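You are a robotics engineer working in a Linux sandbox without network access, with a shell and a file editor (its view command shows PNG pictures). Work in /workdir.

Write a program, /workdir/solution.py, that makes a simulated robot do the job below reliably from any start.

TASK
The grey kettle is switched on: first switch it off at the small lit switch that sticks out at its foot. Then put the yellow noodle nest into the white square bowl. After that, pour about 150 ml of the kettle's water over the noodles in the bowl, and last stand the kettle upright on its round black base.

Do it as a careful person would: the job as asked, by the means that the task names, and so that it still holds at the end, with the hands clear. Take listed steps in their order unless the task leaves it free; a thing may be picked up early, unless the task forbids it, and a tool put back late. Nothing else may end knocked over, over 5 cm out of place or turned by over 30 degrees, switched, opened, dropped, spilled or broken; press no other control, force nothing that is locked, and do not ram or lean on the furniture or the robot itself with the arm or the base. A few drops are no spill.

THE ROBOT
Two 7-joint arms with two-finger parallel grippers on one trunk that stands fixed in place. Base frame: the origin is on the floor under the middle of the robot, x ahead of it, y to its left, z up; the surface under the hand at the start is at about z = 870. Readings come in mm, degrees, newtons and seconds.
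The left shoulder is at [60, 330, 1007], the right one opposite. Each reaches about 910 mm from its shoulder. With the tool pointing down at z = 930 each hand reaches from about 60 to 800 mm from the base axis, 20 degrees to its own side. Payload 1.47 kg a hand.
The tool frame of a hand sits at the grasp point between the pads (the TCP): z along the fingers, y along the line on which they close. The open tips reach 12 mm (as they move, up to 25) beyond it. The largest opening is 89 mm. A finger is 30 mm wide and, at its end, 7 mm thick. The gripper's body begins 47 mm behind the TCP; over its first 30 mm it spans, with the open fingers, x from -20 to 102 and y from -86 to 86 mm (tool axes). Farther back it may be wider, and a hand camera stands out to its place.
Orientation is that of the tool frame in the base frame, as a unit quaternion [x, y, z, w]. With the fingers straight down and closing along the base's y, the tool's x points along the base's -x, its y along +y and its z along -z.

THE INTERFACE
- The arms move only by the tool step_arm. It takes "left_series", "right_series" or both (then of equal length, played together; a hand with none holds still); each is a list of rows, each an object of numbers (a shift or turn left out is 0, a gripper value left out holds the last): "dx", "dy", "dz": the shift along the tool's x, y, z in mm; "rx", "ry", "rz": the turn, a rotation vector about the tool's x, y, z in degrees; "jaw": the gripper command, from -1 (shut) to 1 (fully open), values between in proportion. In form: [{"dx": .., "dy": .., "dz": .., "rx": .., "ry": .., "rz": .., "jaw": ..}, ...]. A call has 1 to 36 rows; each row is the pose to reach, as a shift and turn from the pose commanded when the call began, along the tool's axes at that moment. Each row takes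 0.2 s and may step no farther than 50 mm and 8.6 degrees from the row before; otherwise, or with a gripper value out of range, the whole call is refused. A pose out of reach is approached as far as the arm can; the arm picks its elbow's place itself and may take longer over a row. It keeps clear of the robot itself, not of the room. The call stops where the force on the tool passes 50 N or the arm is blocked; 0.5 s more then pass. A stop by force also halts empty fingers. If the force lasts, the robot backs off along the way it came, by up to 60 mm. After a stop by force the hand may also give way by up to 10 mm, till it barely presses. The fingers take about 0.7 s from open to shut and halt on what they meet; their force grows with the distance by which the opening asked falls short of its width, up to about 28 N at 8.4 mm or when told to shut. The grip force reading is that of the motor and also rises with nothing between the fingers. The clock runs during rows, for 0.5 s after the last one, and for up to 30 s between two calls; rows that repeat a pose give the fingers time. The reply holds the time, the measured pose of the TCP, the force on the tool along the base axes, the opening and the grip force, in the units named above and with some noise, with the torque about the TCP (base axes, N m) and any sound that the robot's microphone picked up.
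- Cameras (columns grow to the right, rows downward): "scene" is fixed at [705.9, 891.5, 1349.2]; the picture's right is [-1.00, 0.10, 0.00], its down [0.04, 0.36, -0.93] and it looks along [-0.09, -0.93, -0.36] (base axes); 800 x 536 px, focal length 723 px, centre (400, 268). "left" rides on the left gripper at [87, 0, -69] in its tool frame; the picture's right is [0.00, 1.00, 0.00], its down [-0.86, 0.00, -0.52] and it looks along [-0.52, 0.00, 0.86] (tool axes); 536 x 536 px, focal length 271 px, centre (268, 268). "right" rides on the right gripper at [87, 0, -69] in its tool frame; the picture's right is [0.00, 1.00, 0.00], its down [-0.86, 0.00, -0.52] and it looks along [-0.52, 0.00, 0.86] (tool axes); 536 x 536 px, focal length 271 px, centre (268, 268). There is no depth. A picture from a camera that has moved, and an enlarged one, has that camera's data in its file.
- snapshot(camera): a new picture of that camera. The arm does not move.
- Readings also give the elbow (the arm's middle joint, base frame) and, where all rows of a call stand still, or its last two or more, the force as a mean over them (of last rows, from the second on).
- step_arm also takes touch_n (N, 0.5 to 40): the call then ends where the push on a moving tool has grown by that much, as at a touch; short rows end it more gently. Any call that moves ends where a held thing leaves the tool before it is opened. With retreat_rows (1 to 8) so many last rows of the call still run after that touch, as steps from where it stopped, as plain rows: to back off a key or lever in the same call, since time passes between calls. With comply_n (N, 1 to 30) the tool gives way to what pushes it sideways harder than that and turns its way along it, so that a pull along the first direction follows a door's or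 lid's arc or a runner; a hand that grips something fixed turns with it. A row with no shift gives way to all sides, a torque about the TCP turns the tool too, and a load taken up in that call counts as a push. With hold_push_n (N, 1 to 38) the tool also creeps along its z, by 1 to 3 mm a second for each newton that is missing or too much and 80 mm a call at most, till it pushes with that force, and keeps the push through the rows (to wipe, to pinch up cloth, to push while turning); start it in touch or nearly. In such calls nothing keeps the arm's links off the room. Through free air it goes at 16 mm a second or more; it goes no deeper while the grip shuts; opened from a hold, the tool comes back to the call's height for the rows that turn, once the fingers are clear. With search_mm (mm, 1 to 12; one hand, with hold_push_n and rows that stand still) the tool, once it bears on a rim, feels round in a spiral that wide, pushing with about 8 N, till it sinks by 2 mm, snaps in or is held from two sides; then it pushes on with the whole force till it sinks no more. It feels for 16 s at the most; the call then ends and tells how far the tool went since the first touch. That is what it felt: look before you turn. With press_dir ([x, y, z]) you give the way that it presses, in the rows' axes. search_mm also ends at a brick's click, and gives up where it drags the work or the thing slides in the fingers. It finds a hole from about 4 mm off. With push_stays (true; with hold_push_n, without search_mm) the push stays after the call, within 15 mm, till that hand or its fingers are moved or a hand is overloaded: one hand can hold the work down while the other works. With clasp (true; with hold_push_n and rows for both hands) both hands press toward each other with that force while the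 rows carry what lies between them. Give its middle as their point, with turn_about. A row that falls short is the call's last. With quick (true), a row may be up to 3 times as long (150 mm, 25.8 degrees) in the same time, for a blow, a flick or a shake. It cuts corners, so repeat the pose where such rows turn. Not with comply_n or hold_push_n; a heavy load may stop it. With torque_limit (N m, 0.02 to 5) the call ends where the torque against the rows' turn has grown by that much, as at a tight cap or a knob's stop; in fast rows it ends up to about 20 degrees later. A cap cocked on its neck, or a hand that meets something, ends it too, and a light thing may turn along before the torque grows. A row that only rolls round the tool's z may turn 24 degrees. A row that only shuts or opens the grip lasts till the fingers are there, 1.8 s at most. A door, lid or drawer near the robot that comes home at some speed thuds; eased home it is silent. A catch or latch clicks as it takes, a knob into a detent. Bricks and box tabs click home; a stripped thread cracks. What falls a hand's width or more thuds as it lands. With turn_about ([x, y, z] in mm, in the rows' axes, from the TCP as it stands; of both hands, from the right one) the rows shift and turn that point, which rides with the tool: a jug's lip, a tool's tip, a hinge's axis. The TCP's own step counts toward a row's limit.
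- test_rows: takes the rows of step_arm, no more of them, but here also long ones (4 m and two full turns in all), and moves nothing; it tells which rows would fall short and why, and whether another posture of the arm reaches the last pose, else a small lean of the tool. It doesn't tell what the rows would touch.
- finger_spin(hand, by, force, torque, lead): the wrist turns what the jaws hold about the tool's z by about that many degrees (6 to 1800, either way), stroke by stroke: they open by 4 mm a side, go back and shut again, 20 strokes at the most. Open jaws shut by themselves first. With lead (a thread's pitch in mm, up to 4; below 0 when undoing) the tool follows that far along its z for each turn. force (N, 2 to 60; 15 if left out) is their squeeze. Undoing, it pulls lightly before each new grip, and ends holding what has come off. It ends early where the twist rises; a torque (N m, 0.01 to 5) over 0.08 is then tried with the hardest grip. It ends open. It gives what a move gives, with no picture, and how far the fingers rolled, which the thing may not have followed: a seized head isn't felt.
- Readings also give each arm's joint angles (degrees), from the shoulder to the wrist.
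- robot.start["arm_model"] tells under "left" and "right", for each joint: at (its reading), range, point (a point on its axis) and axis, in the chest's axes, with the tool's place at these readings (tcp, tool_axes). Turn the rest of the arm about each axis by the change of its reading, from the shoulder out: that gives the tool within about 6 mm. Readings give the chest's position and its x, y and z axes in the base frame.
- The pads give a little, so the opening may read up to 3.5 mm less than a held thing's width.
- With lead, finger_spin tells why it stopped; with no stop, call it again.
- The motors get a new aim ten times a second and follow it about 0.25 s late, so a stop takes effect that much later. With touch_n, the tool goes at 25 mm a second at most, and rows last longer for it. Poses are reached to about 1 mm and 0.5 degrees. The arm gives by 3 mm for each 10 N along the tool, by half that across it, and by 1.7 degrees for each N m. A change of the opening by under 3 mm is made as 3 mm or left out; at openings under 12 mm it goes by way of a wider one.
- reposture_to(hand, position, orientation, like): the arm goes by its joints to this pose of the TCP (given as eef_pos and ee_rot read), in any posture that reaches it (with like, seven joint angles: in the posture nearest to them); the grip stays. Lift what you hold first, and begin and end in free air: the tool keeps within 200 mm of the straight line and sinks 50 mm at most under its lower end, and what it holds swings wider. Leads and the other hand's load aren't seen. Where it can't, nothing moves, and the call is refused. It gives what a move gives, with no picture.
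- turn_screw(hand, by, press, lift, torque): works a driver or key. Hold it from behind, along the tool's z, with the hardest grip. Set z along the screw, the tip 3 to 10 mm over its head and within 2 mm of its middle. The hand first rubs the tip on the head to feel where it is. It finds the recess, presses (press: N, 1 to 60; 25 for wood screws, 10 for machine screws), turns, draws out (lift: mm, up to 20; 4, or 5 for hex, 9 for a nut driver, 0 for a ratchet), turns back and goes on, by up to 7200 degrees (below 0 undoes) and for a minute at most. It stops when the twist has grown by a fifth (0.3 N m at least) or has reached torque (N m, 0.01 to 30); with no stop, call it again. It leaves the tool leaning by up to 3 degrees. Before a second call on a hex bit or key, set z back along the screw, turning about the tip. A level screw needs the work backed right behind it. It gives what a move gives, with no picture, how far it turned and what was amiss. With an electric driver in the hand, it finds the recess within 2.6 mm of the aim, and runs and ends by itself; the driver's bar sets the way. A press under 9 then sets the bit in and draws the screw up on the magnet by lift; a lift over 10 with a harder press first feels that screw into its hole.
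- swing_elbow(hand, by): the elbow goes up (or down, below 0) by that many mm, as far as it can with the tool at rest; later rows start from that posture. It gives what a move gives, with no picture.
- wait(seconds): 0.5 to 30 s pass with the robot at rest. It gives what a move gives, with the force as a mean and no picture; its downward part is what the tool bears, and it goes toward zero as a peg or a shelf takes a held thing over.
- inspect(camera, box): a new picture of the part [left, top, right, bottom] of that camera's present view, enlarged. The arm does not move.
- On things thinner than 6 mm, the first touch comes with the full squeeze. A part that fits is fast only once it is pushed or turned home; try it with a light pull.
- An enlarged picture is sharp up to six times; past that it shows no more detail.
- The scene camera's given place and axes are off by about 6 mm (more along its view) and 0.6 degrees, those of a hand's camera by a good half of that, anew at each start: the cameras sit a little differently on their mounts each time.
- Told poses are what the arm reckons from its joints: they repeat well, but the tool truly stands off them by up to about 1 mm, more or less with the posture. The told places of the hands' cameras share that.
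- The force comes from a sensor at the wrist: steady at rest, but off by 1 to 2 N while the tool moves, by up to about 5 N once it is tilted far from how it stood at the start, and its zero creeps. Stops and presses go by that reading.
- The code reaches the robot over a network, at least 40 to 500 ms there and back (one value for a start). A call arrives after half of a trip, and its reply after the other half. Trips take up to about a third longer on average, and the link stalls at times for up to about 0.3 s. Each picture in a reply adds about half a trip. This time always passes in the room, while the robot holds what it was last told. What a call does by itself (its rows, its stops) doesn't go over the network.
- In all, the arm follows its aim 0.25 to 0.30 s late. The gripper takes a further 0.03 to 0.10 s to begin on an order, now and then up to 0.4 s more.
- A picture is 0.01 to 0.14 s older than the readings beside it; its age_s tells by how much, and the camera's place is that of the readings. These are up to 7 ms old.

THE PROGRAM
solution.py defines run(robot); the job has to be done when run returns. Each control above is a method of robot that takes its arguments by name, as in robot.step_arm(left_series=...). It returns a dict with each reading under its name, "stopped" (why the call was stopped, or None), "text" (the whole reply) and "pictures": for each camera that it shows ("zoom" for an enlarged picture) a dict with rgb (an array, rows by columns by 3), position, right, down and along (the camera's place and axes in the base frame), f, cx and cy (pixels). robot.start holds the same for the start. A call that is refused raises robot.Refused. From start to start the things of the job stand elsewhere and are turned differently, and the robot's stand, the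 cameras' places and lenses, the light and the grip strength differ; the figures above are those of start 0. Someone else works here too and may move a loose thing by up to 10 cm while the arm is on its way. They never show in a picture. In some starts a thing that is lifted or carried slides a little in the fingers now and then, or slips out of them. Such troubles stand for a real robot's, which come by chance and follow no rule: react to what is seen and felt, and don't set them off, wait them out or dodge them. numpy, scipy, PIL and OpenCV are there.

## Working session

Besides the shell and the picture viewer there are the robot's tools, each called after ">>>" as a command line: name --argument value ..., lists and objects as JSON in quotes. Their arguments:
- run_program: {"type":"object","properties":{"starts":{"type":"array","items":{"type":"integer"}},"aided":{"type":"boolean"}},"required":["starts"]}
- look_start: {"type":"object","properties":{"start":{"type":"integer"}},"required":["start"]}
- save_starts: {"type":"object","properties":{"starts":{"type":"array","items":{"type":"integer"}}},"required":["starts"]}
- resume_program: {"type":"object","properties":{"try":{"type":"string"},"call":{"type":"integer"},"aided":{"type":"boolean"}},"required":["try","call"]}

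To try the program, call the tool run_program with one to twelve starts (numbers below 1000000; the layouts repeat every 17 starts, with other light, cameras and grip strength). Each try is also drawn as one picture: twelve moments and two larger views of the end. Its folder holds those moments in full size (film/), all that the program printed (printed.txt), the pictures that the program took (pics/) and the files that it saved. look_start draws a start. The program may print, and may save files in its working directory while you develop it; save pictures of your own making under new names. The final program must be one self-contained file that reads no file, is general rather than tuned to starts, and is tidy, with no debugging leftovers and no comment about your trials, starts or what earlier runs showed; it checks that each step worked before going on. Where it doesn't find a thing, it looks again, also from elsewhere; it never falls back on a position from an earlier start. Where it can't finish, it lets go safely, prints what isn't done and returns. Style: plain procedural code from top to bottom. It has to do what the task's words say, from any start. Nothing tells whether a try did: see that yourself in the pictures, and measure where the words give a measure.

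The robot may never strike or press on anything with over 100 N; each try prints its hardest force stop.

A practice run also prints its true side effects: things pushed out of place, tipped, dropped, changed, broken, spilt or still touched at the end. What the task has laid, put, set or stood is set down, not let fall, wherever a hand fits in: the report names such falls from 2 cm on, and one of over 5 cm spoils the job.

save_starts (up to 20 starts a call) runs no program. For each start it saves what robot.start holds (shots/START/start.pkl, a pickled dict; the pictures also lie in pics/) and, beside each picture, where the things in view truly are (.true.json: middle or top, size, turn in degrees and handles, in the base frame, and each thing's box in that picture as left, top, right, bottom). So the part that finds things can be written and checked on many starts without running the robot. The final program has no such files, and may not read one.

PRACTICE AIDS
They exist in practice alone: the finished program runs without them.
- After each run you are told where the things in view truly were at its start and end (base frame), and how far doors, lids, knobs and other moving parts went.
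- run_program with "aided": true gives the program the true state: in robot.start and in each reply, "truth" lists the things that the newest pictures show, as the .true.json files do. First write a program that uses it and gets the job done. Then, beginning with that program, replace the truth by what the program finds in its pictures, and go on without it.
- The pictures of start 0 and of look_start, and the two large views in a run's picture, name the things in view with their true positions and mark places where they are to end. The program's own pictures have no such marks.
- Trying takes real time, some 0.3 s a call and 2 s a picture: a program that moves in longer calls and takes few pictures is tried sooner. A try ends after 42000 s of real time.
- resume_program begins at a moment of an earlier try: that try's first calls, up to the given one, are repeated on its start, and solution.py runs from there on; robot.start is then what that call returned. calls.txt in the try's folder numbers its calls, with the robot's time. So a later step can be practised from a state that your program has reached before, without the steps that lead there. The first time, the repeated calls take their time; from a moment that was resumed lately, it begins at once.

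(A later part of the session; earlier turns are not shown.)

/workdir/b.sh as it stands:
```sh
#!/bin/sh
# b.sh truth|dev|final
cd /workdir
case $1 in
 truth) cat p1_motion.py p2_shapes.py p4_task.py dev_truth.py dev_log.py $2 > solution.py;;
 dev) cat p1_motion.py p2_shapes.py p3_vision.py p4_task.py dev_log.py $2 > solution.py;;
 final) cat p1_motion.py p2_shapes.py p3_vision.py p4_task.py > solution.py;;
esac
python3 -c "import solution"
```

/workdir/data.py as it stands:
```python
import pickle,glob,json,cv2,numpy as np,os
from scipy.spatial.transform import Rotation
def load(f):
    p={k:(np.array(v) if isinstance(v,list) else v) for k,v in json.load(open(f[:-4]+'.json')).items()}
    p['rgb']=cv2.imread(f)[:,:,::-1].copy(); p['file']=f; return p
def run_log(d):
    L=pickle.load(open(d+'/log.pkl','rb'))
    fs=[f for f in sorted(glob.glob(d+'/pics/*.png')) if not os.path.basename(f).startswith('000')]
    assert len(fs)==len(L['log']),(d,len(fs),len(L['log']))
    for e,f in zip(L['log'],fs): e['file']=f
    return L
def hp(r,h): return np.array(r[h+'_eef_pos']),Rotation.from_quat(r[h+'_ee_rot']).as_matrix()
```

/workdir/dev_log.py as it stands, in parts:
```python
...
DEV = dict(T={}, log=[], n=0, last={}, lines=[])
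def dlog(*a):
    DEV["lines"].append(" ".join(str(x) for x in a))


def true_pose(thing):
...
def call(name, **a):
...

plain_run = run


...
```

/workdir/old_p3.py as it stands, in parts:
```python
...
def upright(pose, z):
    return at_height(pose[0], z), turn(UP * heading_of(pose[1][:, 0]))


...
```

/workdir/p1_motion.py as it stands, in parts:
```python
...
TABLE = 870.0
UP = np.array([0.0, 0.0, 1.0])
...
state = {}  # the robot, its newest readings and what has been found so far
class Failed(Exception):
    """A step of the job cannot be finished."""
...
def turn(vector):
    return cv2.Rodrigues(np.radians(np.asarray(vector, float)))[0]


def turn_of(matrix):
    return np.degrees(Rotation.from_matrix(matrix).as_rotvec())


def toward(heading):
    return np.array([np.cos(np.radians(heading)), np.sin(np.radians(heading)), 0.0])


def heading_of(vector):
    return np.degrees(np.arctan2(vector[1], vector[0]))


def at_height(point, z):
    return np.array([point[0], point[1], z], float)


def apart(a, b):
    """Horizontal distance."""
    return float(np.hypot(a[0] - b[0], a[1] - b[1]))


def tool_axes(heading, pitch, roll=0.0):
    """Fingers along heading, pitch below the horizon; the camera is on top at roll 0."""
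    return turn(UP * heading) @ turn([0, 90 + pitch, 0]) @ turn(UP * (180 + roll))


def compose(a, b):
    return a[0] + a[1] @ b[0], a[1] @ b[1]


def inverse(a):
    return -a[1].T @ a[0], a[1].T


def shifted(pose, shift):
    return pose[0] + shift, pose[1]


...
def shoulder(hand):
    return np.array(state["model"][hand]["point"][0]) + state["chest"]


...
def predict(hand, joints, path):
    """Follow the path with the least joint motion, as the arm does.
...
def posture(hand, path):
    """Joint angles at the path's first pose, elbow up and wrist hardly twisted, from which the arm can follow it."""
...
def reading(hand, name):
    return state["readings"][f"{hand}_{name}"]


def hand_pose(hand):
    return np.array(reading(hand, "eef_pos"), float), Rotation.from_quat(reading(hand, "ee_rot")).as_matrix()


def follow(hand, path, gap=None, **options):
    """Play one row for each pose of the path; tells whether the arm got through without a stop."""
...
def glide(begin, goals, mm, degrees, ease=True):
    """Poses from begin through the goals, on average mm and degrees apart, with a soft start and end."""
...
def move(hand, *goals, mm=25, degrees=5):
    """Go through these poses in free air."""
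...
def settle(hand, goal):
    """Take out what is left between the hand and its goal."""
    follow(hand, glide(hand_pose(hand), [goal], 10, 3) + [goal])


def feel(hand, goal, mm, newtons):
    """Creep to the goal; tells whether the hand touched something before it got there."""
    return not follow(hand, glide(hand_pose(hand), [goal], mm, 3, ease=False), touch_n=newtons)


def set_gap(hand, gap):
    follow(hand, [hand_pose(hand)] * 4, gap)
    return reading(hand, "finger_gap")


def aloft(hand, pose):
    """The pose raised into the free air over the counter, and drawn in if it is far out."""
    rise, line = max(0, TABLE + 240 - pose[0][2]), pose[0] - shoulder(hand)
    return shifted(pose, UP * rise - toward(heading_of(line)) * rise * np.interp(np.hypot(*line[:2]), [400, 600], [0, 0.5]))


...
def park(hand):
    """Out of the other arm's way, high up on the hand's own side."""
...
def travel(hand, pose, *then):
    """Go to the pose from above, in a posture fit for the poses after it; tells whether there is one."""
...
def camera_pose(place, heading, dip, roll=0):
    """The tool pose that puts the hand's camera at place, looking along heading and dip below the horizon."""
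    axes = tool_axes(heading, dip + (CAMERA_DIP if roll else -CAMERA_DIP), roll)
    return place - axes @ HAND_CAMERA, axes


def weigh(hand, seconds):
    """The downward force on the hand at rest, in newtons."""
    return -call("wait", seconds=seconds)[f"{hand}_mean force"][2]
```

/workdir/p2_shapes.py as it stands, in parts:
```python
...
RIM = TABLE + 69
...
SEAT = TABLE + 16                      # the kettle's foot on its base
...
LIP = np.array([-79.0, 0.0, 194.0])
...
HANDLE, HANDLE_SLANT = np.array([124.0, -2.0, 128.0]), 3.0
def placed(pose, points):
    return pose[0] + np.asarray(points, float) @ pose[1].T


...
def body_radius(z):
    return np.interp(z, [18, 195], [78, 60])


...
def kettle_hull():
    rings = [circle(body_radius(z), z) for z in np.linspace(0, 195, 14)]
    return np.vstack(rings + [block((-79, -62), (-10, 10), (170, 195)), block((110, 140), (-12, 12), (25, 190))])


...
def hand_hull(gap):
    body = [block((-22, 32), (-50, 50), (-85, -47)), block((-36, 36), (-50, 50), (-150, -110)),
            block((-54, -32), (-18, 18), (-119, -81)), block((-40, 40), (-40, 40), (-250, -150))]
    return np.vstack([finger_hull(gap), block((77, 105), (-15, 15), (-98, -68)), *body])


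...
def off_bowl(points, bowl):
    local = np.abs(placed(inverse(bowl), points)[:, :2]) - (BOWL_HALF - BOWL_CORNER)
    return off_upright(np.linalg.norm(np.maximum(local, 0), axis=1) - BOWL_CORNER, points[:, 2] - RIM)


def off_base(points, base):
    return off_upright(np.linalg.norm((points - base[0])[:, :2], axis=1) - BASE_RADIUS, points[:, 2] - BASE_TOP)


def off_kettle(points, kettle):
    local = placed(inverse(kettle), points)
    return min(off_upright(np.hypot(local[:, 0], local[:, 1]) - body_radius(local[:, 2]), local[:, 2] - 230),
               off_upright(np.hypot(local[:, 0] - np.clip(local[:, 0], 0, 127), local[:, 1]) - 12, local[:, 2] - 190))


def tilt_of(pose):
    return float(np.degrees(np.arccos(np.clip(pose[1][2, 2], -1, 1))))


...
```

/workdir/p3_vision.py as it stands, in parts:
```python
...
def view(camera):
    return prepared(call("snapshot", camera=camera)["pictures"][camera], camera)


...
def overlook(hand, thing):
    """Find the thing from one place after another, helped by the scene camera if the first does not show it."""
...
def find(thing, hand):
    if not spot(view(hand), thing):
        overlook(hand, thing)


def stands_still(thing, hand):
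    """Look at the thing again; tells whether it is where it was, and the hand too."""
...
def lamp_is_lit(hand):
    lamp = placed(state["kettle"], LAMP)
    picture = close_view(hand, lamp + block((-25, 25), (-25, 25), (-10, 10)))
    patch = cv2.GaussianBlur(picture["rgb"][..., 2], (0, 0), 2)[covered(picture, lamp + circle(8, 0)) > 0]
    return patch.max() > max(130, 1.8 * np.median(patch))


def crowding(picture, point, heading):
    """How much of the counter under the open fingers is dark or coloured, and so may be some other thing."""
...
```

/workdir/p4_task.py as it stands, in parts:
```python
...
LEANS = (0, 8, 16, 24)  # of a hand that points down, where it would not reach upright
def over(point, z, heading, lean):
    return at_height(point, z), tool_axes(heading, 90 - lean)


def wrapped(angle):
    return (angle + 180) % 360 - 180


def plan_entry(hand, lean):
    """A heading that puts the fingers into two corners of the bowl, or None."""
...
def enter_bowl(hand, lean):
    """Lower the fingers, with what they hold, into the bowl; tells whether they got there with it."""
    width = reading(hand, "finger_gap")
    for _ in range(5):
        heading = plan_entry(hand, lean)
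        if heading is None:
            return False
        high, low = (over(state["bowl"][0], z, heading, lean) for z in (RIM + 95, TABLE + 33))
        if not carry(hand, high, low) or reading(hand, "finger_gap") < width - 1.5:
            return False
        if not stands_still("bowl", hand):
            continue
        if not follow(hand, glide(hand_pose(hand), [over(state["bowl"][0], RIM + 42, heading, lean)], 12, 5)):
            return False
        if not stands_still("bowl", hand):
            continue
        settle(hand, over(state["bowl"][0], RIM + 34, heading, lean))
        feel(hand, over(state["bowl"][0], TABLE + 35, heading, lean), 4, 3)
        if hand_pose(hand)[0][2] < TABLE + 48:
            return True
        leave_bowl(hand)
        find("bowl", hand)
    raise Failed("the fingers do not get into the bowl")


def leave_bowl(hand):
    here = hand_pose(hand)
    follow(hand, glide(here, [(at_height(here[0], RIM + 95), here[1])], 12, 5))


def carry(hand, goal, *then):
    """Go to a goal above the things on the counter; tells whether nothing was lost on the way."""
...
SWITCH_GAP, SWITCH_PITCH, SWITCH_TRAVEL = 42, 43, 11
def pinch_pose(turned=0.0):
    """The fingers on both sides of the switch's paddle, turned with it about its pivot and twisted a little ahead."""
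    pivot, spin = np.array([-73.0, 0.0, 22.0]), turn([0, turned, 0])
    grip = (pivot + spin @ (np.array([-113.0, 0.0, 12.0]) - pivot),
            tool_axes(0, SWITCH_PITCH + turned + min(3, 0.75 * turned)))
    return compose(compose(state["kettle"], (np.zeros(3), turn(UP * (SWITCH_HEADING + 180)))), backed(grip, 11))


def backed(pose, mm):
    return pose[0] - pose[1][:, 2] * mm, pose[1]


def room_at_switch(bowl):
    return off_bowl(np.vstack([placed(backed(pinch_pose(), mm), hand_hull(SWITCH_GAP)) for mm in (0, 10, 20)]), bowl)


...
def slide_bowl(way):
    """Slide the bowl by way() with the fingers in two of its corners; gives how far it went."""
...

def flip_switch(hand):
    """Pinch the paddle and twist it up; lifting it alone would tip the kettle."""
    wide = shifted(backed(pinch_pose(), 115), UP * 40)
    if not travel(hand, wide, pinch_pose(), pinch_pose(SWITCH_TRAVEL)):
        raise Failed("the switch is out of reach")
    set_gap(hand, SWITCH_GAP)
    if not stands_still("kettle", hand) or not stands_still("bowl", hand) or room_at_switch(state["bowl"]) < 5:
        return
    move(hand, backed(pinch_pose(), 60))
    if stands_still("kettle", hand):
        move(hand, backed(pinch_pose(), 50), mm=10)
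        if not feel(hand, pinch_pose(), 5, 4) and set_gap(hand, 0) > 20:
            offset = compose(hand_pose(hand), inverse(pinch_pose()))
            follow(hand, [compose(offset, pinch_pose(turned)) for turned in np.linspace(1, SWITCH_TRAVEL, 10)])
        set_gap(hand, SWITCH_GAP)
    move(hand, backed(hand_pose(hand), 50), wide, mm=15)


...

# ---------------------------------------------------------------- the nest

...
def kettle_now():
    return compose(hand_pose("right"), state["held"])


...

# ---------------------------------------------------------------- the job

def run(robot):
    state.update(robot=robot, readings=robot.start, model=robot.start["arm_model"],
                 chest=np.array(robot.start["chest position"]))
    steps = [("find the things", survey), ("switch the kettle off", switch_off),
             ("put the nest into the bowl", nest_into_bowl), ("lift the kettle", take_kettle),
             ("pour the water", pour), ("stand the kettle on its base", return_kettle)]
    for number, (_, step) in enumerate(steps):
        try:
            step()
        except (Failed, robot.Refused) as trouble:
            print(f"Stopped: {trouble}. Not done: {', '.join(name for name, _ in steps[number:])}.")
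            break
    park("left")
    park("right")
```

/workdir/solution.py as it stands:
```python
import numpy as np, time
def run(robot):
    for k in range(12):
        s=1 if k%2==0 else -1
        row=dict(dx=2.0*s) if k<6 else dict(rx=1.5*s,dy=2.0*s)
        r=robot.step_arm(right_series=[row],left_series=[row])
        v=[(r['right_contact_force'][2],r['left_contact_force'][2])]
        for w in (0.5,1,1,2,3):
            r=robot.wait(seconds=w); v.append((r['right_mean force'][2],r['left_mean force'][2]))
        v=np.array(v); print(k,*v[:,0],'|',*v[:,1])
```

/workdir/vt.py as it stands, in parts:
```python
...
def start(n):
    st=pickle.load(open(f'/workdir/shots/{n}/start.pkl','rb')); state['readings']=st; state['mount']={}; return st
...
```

```bash
cd /workdir && cat > t7.py <<'EOF'
exec(open('vt.py').read())
g=np.stack(np.meshgrid(np.arange(-80,80,1.5),np.arange(-80,80,1.5),np.arange(0,195,1.5)),-1).reshape(-1,3)
for z0,w in ((18,3),(8,3)):
  P=g[(np.hypot(g[:,0],g[:,1])<body_radius(g[:,2])-w)&(g[:,2]>z0)]
  for lip in ((-79,194),(-62,165),(-58,194)):
    V=lambda t:np.sum((P[:,0]-lip[0])*np.sin(np.radians(t))+(P[:,2]-lip[1])*np.cos(np.radians(t))<0)*1.5**3/1000
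    print(z0,lip,[(t,round(V(t)),round((V(t-1)-V(t+1))/2)) for t in (50,55,60,65,70,75,78,81,85)])
EOF
python3 t7.py
```

```text
18 (-79, 194) [(50, 1211, 50), (55, 961, 49), (60, 726, 44), (65, 518, 38), (70, 341, 32), (75, 194, 26), (78, 122, 21), (81, 65, 17), (85, 14, 8)]
18 (-62, 165) [(50, 1090, 38), (55, 904, 36), (60, 730, 34), (65, 573, 29), (70, 434, 26), (75, 309, 24), (78, 242, 22), (81, 180, 19), (85, 108, 16)]
18 (-58, 194) [(50, 1554, 37), (55, 1345, 46), (60, 1113, 45), (65, 891, 43), (70, 685, 39), (75, 498, 36), (78, 395, 33), (81, 300, 31), (85, 187, 26)]
8 (-79, 194) [(50, 1396, 52), (55, 1123, 55), (60, 857, 50), (65, 619, 44), (70, 413, 38), (75, 240, 31), (78, 154, 26), (81, 85, 21), (85, 21, 11)]
8 (-62, 165) [(50, 1271, 41), (55, 1062, 41), (60, 862, 39), (65, 680, 34), (70, 516, 31), (75, 368, 29), (78, 289, 26), (81, 216, 23), (85, 130, 19)]
8 (-58, 194) [(50, 1740, 37), (55, 1527, 49), (60, 1273, 50), (65, 1024, 48), (70, 790, 45), (75, 576, 42), (78, 458, 38), (81, 348, 35), (85, 217, 30)]
```

```bash
cd /workdir && python3 - <<'EOF'
s=open('p4_task.py').read()

# switch
i=s.index("def flip_switch"); j=s.index("# ---------------------------------------------------------------- the nest")
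s=s[:i]+'''def switch_is_clear(hand):
    """Look once more: the kettle must be where it was, and the bowl, if it shows, out of the way."""
    old, picture = state["kettle"], view(hand)
    spot(picture, "bowl", doubt=0.65)
    return spot(picture, "kettle") and apart(old[0], state["kettle"][0]) < 12 and room_at_switch(state["bowl"]) > 4


def flip_switch(hand):
    """Pinch the paddle and twist it up, since lifting it alone would tip the kettle; tells whether it was pinched."""
    wide, pinched = shifted(backed(pinch_pose(), 115), UP * 40), False
    if not travel(hand, wide, pinch_pose(), pinch_pose(SWITCH_TRAVEL)):
        raise Failed("the switch is out of reach")
    set_gap(hand, SWITCH_GAP)
    if not switch_is_clear(hand):
        return False
    if not feel(hand, backed(pinch_pose(), 60), 5, 5) and switch_is_clear(hand):
        move(hand, backed(pinch_pose(), 50), mm=10)
        pinched = not feel(hand, pinch_pose(), 5, 4) and set_gap(hand, 0) > 20
        if pinched:
            offset = compose(hand_pose(hand), inverse(pinch_pose()))
            follow(hand, [compose(offset, pinch_pose(turned)) for turned in np.linspace(1, SWITCH_TRAVEL, 10)])
        set_gap(hand, SWITCH_GAP)
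    move(hand, backed(hand_pose(hand), 50), wide, mm=15)
    return pinched


def switch_off():
    slid, flipped = np.zeros(3), False
    for _ in range(8):
        overlook("right", "kettle")
        if flipped and not lamp_is_lit("right"):
            break
        find("bowl", "right")
        if room_at_switch(state["bowl"]) < 7:
            slid += slide_bowl(way_from_switch)
        else:
            flipped |= flip_switch("right")
    else:
        raise Failed("the kettle's lamp stays lit")
    for _ in range(3):
        if np.linalg.norm(slid) > 10:
            slid += slide_bowl(lambda: -slid)


# ---------------------------------------------------------------- the nest

def plan_pick(tried, picture):
    """The hand, heading and lean with which the nest can be both taken and set into the bowl."""
    nest = state["nest"][0]

    def trouble(heading):
        hull = placed(over(nest, TABLE + 28, heading, 0), hand_hull(82))
        return (2 * (min(off_bowl(hull, state["bowl"]), off_kettle(hull, state["kettle"])) < 5)
                + sum(abs(wrapped(2 * (heading - old))) < 50 for old in tried)
                + (0 if picture is None else round(crowding(picture, nest, heading), 1)))

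    for lean in LEANS:
        for hand in ("left", "right"):
            if plan_entry(hand, lean) is None:
                continue
            for heading in sorted(heading_of(nest - shoulder(hand)) + np.array([0, 30, -30, 60, -60, 90, -90]), key=trouble):
                high, low = (over(nest, TABLE + height, heading, lean) for height in (140, 28))
                if posture(hand, [aloft(hand, high), high, low]) is not None:
                    return hand, heading, lean
    raise Failed("no hand reaches both the nest and the bowl")


def reach_nest(tried):
    """Bring an open hand close over the nest; gives the hand, its heading and its lean."""
    picture = None
    for _ in range(6):
        hand, heading, lean = plan_pick(tried, picture)
        park("right" if hand == "left" else "left")
        if not carry(hand, *(over(state["nest"][0], TABLE + height, heading, lean) for height in (140, 28))):
            continue
        set_gap(hand, 82)
        unseen, old, picture = picture is None, state["nest"], view(hand)
        if not spot(picture, "nest"):
            overlook(hand, "nest")
            picture = None
        elif not unseen and apart(old[0], state["nest"][0]) < 12:
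            move(hand, over(state["nest"][0], TABLE + 70, heading, lean))
            if stands_still("nest", hand):
                return hand, heading, lean
            move(hand, aloft(hand, hand_pose(hand)))
            picture = None
    raise Failed("the hand cannot get to the nest")


def grip_nest(hand, heading, lean):
    """Shut the fingers step by step, so as not to crush the nest, and lift it; tells whether it is in the hand."""
    move(hand, over(state["nest"][0], TABLE + 58, heading, lean), mm=10)
    if feel(hand, over(state["nest"][0], TABLE + 28, heading, lean), 5, 5):
        settle(hand, shifted(hand_pose(hand), UP * 3))
    held = hand_pose(hand)[0][2] < TABLE + 40 and any(set_gap(hand, gap) > gap + 1.5 for gap in range(59, 20, -6))
    width = reading(hand, "finger_gap") if held else set_gap(hand, 82)
    return (follow(hand, glide(hand_pose(hand), [over(hand_pose(hand)[0], RIM + 95, heading, lean)], 12, 5))
            and held and reading(hand, "finger_gap") > width - 2.5)


def nest_into_bowl():
    tried = []
    for _ in range(6):
        hand, heading, lean = reach_nest(tried)
        if not grip_nest(hand, heading, lean):
            tried.append(heading)
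        elif enter_bowl(hand, lean):
            set_gap(hand, reading(hand, "finger_gap") + 6)
        state["nest"] = at_height(hand_pose(hand)[0], TABLE), np.eye(3)
        rise_clear(hand)
        set_gap(hand, 82)
        find("nest", hand)
        if apart(state["nest"][0], state["bowl"][0]) < 150:
            find("bowl", hand)
        if apart(state["nest"][0], state["bowl"][0]) < 30:
            park("left")
            return
    raise Failed("the nest could not be brought into the bowl")


# ---------------------------------------------------------------- the kettle

AMOUNT = 150.0   # ml
DRY_TILT = 55.0  # no water runs yet; the kettle is weighed here
LAST_TILT = 95.0


def hand_for(kettle):
    return compose(kettle, inverse(state["held"]))


def move_kettle(*goals, mm=10, degrees=2):
    """Take the held kettle through these poses; the arm's sag is taken out at the end."""
    move("right", *(hand_for(goal) for goal in goals), mm=mm, degrees=degrees)
    settle("right", hand_for(goals[-1]))


def watch(headings=(110, 125, 140)):
    """Put the left hand's camera where it sees both the bowl and the base, out of the kettle's way."""
    middle = (state["bowl"][0] + state["base"][0]) / 2
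    for heading in headings:
        if travel("left", camera_pose(at_height(middle + toward(heading) * 350, TABLE + 330), heading + 180, 14, 180)):
            return
    raise Failed("the left hand cannot watch the kettle")


def watched_still(thing):
    """Look at the thing with the left camera; tells whether it shows where it was."""
    old = state[thing]
    return spot(view("left"), thing) and apart(old[0], state[thing][0]) < 12


def watch_for(thing):
    """Find the thing with the left camera, from other places if need be."""
    for heading in (140, 125, 100, 110):
        if spot(view("left"), thing):
            return
        watch((heading, 125, 140))
    raise Failed(f"the {thing} is nowhere to be seen")


def handle_pose(pitch, back=0.0, up=0.0):
    """The hand at the handle from the side, one finger inside its loop."""
    return compose(state["kettle"], (HANDLE + [0, -back, up], turn([0, -HANDLE_SLANT, 0]) @ tool_axes(90, pitch)))


def face_handle(hand):
    """Swing in front of the handle; gives the steepest pitch at which the arm reaches it."""
    for pitch in (40, 33, 26):
        if travel(hand, handle_pose(pitch, 150, 50), handle_pose(pitch, 70), handle_pose(pitch, -3, 30)):
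            return pitch
    raise Failed("the kettle's handle is out of reach")


def take_kettle():
    hand = "right"
    for _ in range(4):
        overlook(hand, "kettle")
        state.setdefault("base", (at_height(state["kettle"][0], TABLE), np.eye(3)))
        watch()
        pitch = face_handle(hand)
        set_gap(hand, 46)
        if not stands_still("kettle", hand):
            continue
        move(hand, handle_pose(pitch, 70))
        if not stands_still("kettle", hand):
            continue
        grip = handle_pose(pitch)
        move(hand, handle_pose(pitch, 45), mm=10)
        feel(hand, grip, 5, 8)
        if np.linalg.norm(hand_pose(hand)[0] - grip[0]) < 6 and 17 < set_gap(hand, 0) < 32:
            state["held"] = compose(inverse(hand_pose(hand)), state["kettle"])
            move_kettle(shifted(state["kettle"], UP * 28), mm=4)
            if weigh(hand, 1) < 5:
                raise Failed("the kettle did not come up with the hand")
            check_grip()
            return
        leave_handle()
    raise Failed("the kettle's handle could not be gripped")


def leave_handle():
    state["kettle"] = kettle_now()
    state.pop("held", None)
    set_gap("right", 46)
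    here = hand_pose("right")
    back = -toward(heading_of(here[1][:, 2]))
    move("right", shifted(here, back * 70), shifted(here, back * 150 + UP * 50), mm=12)


def pouring_pose(heading, tilt):
    """The kettle with its lip over the bowl, as low as it can be at this tilt."""
    axes = turn(UP * heading) @ turn([0, -tilt, 0])
    margin = 15 + max(0, 60 - tilt) / 2
    for z in np.arange(RIM + 15, RIM + 300):
        pose = at_height(state["bowl"][0] + toward(heading) * 15, z) - axes @ LIP, axes
        hull = placed(pose, kettle_hull())
        if min(off_bowl(hull, state["bowl"]), off_base(hull, state["base"]), hull[:, 2].min() - TABLE - 15) > margin:
            return pose


def plan_pour():
    """A heading of the handle at which the arm can do the whole tilt."""
    for offset in (0, -10, 10, -20, 20, -30):
        heading = heading_of(state["bowl"][0] - shoulder("right")) - 110 + offset
        path = [hand_for(pouring_pose(heading, tilt)) for tilt in range(0, 91, 15)]
        path.insert(0, hand_for(raised(kettle_now())))
        if predict("right", reading("right", "joint angles"), path) is not None:
            return heading
    raise Failed("the arm cannot tilt the kettle over the bowl")


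def tilt_path(heading, end):
    begin = tilt_of(kettle_now())
    return [pouring_pose(heading, tilt) for tilt in np.linspace(begin, end, int(abs(end - begin) / 5) + 2)[1:]]


def raised(kettle):
    """The kettle higher than the bowl's rim, and a little nearer to the arm so that it reaches."""
    rise = max(0, RIM + 20 - kettle[0][2])
    return shifted(kettle, UP * rise - toward(heading_of(kettle[0] - shoulder("right"))) * rise * 0.4)


def right_kettle():
    """Raise the kettle clear of the bowl, wherever that is now, and turn it upright."""
    now = kettle_now()
    heading, lip = heading_of(now[1][:, 1]) - 90, placed(now, LIP)
    path = []
    for tilt in np.linspace(tilt_of(now), 0, 7):
        axes = turn(UP * heading) @ turn([0, -tilt, 0])
        lowest = (kettle_hull() @ axes.T)[:, 2].min()
        path.append((at_height(lip - axes @ LIP, RIM + 35 - lowest), axes))
    move_kettle(*path)


def bring_over_bowl():
    """Tilt the kettle over the bowl, short of pouring; gives the heading of its handle."""
    for _ in range(5):
        watch_for("bowl")
        heading = plan_pour()
        move_kettle(raised(kettle_now()), pouring_pose(heading, 0))
        check_grip()
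        if watched_still("bowl"):
            move_kettle(*tilt_path(heading, DRY_TILT))
            check_grip()
            if watched_still("bowl"):
                move_kettle(pouring_pose(heading, DRY_TILT))
                return heading
            right_kettle()
        move_kettle(raised(shifted(state["kettle"], UP * 28)))
    raise Failed("the bowl does not stay in its place")


def weigh_kettle(count):
    """The held weight in ml of water. The sensor's error is new after each move, so a mean over small moves is taken."""
    here, weights = hand_pose("right"), []
    for number in range(1, count + 1):
        follow("right", [shifted(here, UP * 3 * (number % 2))])
        weights.append(weigh("right", 0.5))
    dlog("DEV weights", np.round(np.array(weights) * 102).astype(int))
    return np.mean(weights) * 1000 / 9.81


def outflow(tilt):
    """The water in ml that the kettle's shape lets run out up to this tilt, counted from 75 degrees."""
    return 24 * (tilt - 75) - 0.33 * (tilt - 75) ** 2


def water_gone(tilts, losses):
    """The likeliest amount poured, from noisy weight losses at rising tilts, allowing for a steady drift."""
    noise, drift_spread = 20.0, 3.0
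    tilts, onsets = np.array(tilts), np.arange(DRY_TILT, LAST_TILT, 0.25)
    gone = np.maximum(0, outflow(tilts) - outflow(onsets)[:, None])
    rest, lean = losses - gone, tilts - DRY_TILT
    cost = np.sum(rest ** 2, axis=1) - (rest @ lean) ** 2 / (lean @ lean + (noise / drift_spread) ** 2)
    odds = np.exp((cost.min() - cost) / (2 * noise ** 2))
    return odds @ gone[:, -1] / odds.sum()


def first_water(heading, full):
    """Tilt on, degree by degree, till about half of the amount has run out."""
    tilts, losses = [], []
    for tilt in np.arange(DRY_TILT + 1, LAST_TILT):
        follow("right", [hand_for(pouring_pose(heading, tilt))] * 2)
        losses.append(full - weigh("right", 1) * 1000 / 9.81)
        tilts.append(tilt_of(kettle_now()))
        dlog("DEV", tilt, round(tilts[-1], 1), round(losses[-1]), round(water_gone(tilts, losses)))
        if water_gone(tilts, losses) > AMOUNT / 2 - 10:
            return


def more_water(heading, reached, amount):
    """Tilt beyond the tilt reached before by as much as lets this amount run out."""
    tilts = np.arange(DRY_TILT, LAST_TILT)
    goal = np.interp(outflow(reached) + amount, outflow(tilts), tilts)
    move_kettle(*tilt_path(heading, max(DRY_TILT + 1, reached - 2)))
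    for tilt in np.linspace(reached, goal, int(goal - reached) + 2)[1:]:
        follow("right", [hand_for(pouring_pose(heading, tilt))] * 5)


def pour():
    heading = bring_over_bowl()
    full = weigh_kettle(30)
    first_water(heading, full)
    for _ in range(4):
        call("wait", seconds=3)
        steepest, grip = hand_pose("right"), state["held"]
        move_kettle(*tilt_path(heading, DRY_TILT), degrees=3)
        poured = full - weigh_kettle(20)
        check_grip()
        dlog("DEV poured", round(poured), [round(tilt_of(compose(steepest, held)), 2) for held in (grip, state["held"])])
        if poured > AMOUNT - 15:
            break
        if not watched_still("bowl"):
            right_kettle()
            heading = bring_over_bowl()
            full = weigh_kettle(30) + poured
        more_water(heading, min(tilt_of(compose(steepest, held)) for held in (grip, state["held"])), AMOUNT - poured)
    move_kettle(*tilt_path(heading, 0))
    if poured < AMOUNT - 30:
        raise Failed(f"only {poured:.0f} ml came out")


def return_kettle():
    heading = heading_of(state["kettle"][1][:, 0])
    for _ in range(4):
        watch_for("base")
        seat = at_height(state["base"][0], SEAT), turn(UP * heading)
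        move_kettle(raised(shifted(seat, UP * 28)), shifted(seat, UP * 28))
        check_grip()
        if not watched_still("base"):
            move_kettle(raised(kettle_now()), pouring_pose(heading, 0))
            continue
        seat = at_height(state["base"][0], SEAT), turn(UP * heading)
        move_kettle(shifted(seat, UP * 14), mm=5)
        feel("right", hand_for(shifted(seat, -UP * 8)), 2, 9)
        leave_handle()
        state["kettle"] = seat
        find("kettle", "right")
        return
    raise Failed("the base does not stay in its place")


'''+s[s.index("# ---------------------------------------------------------------- the job"):]
s=s.replace('''chest=np.array(robot.start["chest position"]))''','''chest=np.array(robot.start["chest position"]), mount={})''')
s=s.replace('''def leave_bowl(hand):
    here = hand_pose(hand)
    follow(hand, glide(here, [(at_height(here[0], RIM + 95), here[1])], 12, 5))
''','''def rise_clear(hand):
    here = hand_pose(hand)
    if here[0][2] < RIM + 90:
        follow(hand, glide(here, [(at_height(here[0], RIM + 95), here[1])], 12, 5))
''').replace("leave_bowl(hand)","rise_clear(hand)")
open('p4_task.py','w').write(s)

s=open('dev_log.py').read()
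s=s.replace('''plain_run = run
''','''plain_spot = spot


def spot(picture, thing, *a, **k):
    name = "locate_" + thing
    plain, got = globals()[name], []
    globals()[name] = lambda *b: got.extend(plain(*b)) or got
    try:
        ok = plain_spot(picture, thing, *a, **k)
    finally:
        globals()[name] = plain
    e = ""
    try:
        t = true_pose(thing)
        d = wrapped(heading_of(state[thing][1][:, 0]) - heading_of(t[1][:, 0]))
        e = np.r_[(state[thing][0] - t[0])[:2], d if thing == "kettle" else (d + 45) % 90 - 45 if thing == "bowl" else 0]
    except KeyError:
        pass
    dlog("      SPOT", thing, ok, state[thing][0][:2].round(), "err", e, " ".join(f"{s:.2f}/{q:.2f}{'*' if apart(p[0], state[thing][0]) < 5 else ''}" for p, s, q in got))
    return ok


plain_check_grip = check_grip


def check_grip():
    before = kettle_now()
    plain_check_grip()
    d = compose(inverse(before), kettle_now())
    e = compose(inverse(true_pose("kettle")), kettle_now()) if "kettle" in DEV["T"] else d
    dlog("      GRIP change", d[0], turn_of(d[1]), "err", e[0], turn_of(e[1]))


plain_run = run
''')
open('dev_log.py','w').write(s)
EOF
./b.sh dev
```

```text
(no output)
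```

>>> run_program --starts '[3]' --aided true

```text
start 3: the program ran to its end; ended at 442 s after 298 calls; force stops 0; side effects: none; picture: runs/019_start3/film.png
truly, at the start (base frame, mm): kettle switch middle [764.0, -157.0, 899.0], turned to 14.0 degrees (shut 0.0, open 14.0); noodle nest middle [376.0, 50.0, 884.0], turned -86.0 degrees; square bowl middle [460.0, -82.0, 904.0], turned 170.0 degrees; kettle middle [860.0, -134.0, 984.0], turned -90.0 degrees; kitchen scale tare button middle [484.0, 55.0, 889.0], slid to -0.0 (shut 0.0, open 2.0); kitchen scale middle [570.0, 110.0, 879.0], turned -90.0 degrees; dish cloth middle [332.0, -344.0, 885.0], its own corners [[401.0, -231.0, 871.0], [404.0, -380.0, 874.0], [295.0, -437.0, 872.0], [184.0, -302.0, 866.0]], 40% lying open
truly, at the end (base frame, mm): kettle switch middle [766.0, -168.0, 908.0], turned to 0.0 degrees (shut 0.0, open 14.0); noodle nest middle [461.0, -87.0, 904.0], turned 111.0 degrees; square bowl middle [460.0, -81.0, 904.0], turned 170.0 degrees; kettle middle [860.0, -135.0, 984.0], turned -84.0 degrees; dish cloth middle [332.0, -344.0, 885.0], its own corners [[401.0, -231.0, 871.0], [404.0, -380.0, 874.0], [295.0, -437.0, 872.0], [184.0, -302.0, 866.0]], 40% lying open; kitchen scale middle [570.0, 110.0, 879.0], turned -90.0 degrees; kitchen scale tare button middle [484.0, 55.0, 889.0], slid to -0.0 (shut 0.0, open 2.0)
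truly, parts that move: kettle switch turns from 0 (shut) to 14 (open) degrees: 14 at the start, 0 to 14 on the way, 0 at the end; kitchen scale tare button slides from 0 (shut) to 2 (open) mm: -0 at the start, -0 to -0 on the way, -0 at the end; kettle lid turns from 0 (shut) to 82 (open) degrees: -0 at the start, -0 to -0 on the way, -0 at the end; water valve turns from 0 (shut) to 90 (open) degrees: 90 at the start, 90 to 90 on the way, 90 at the end
cpu 27.3
```

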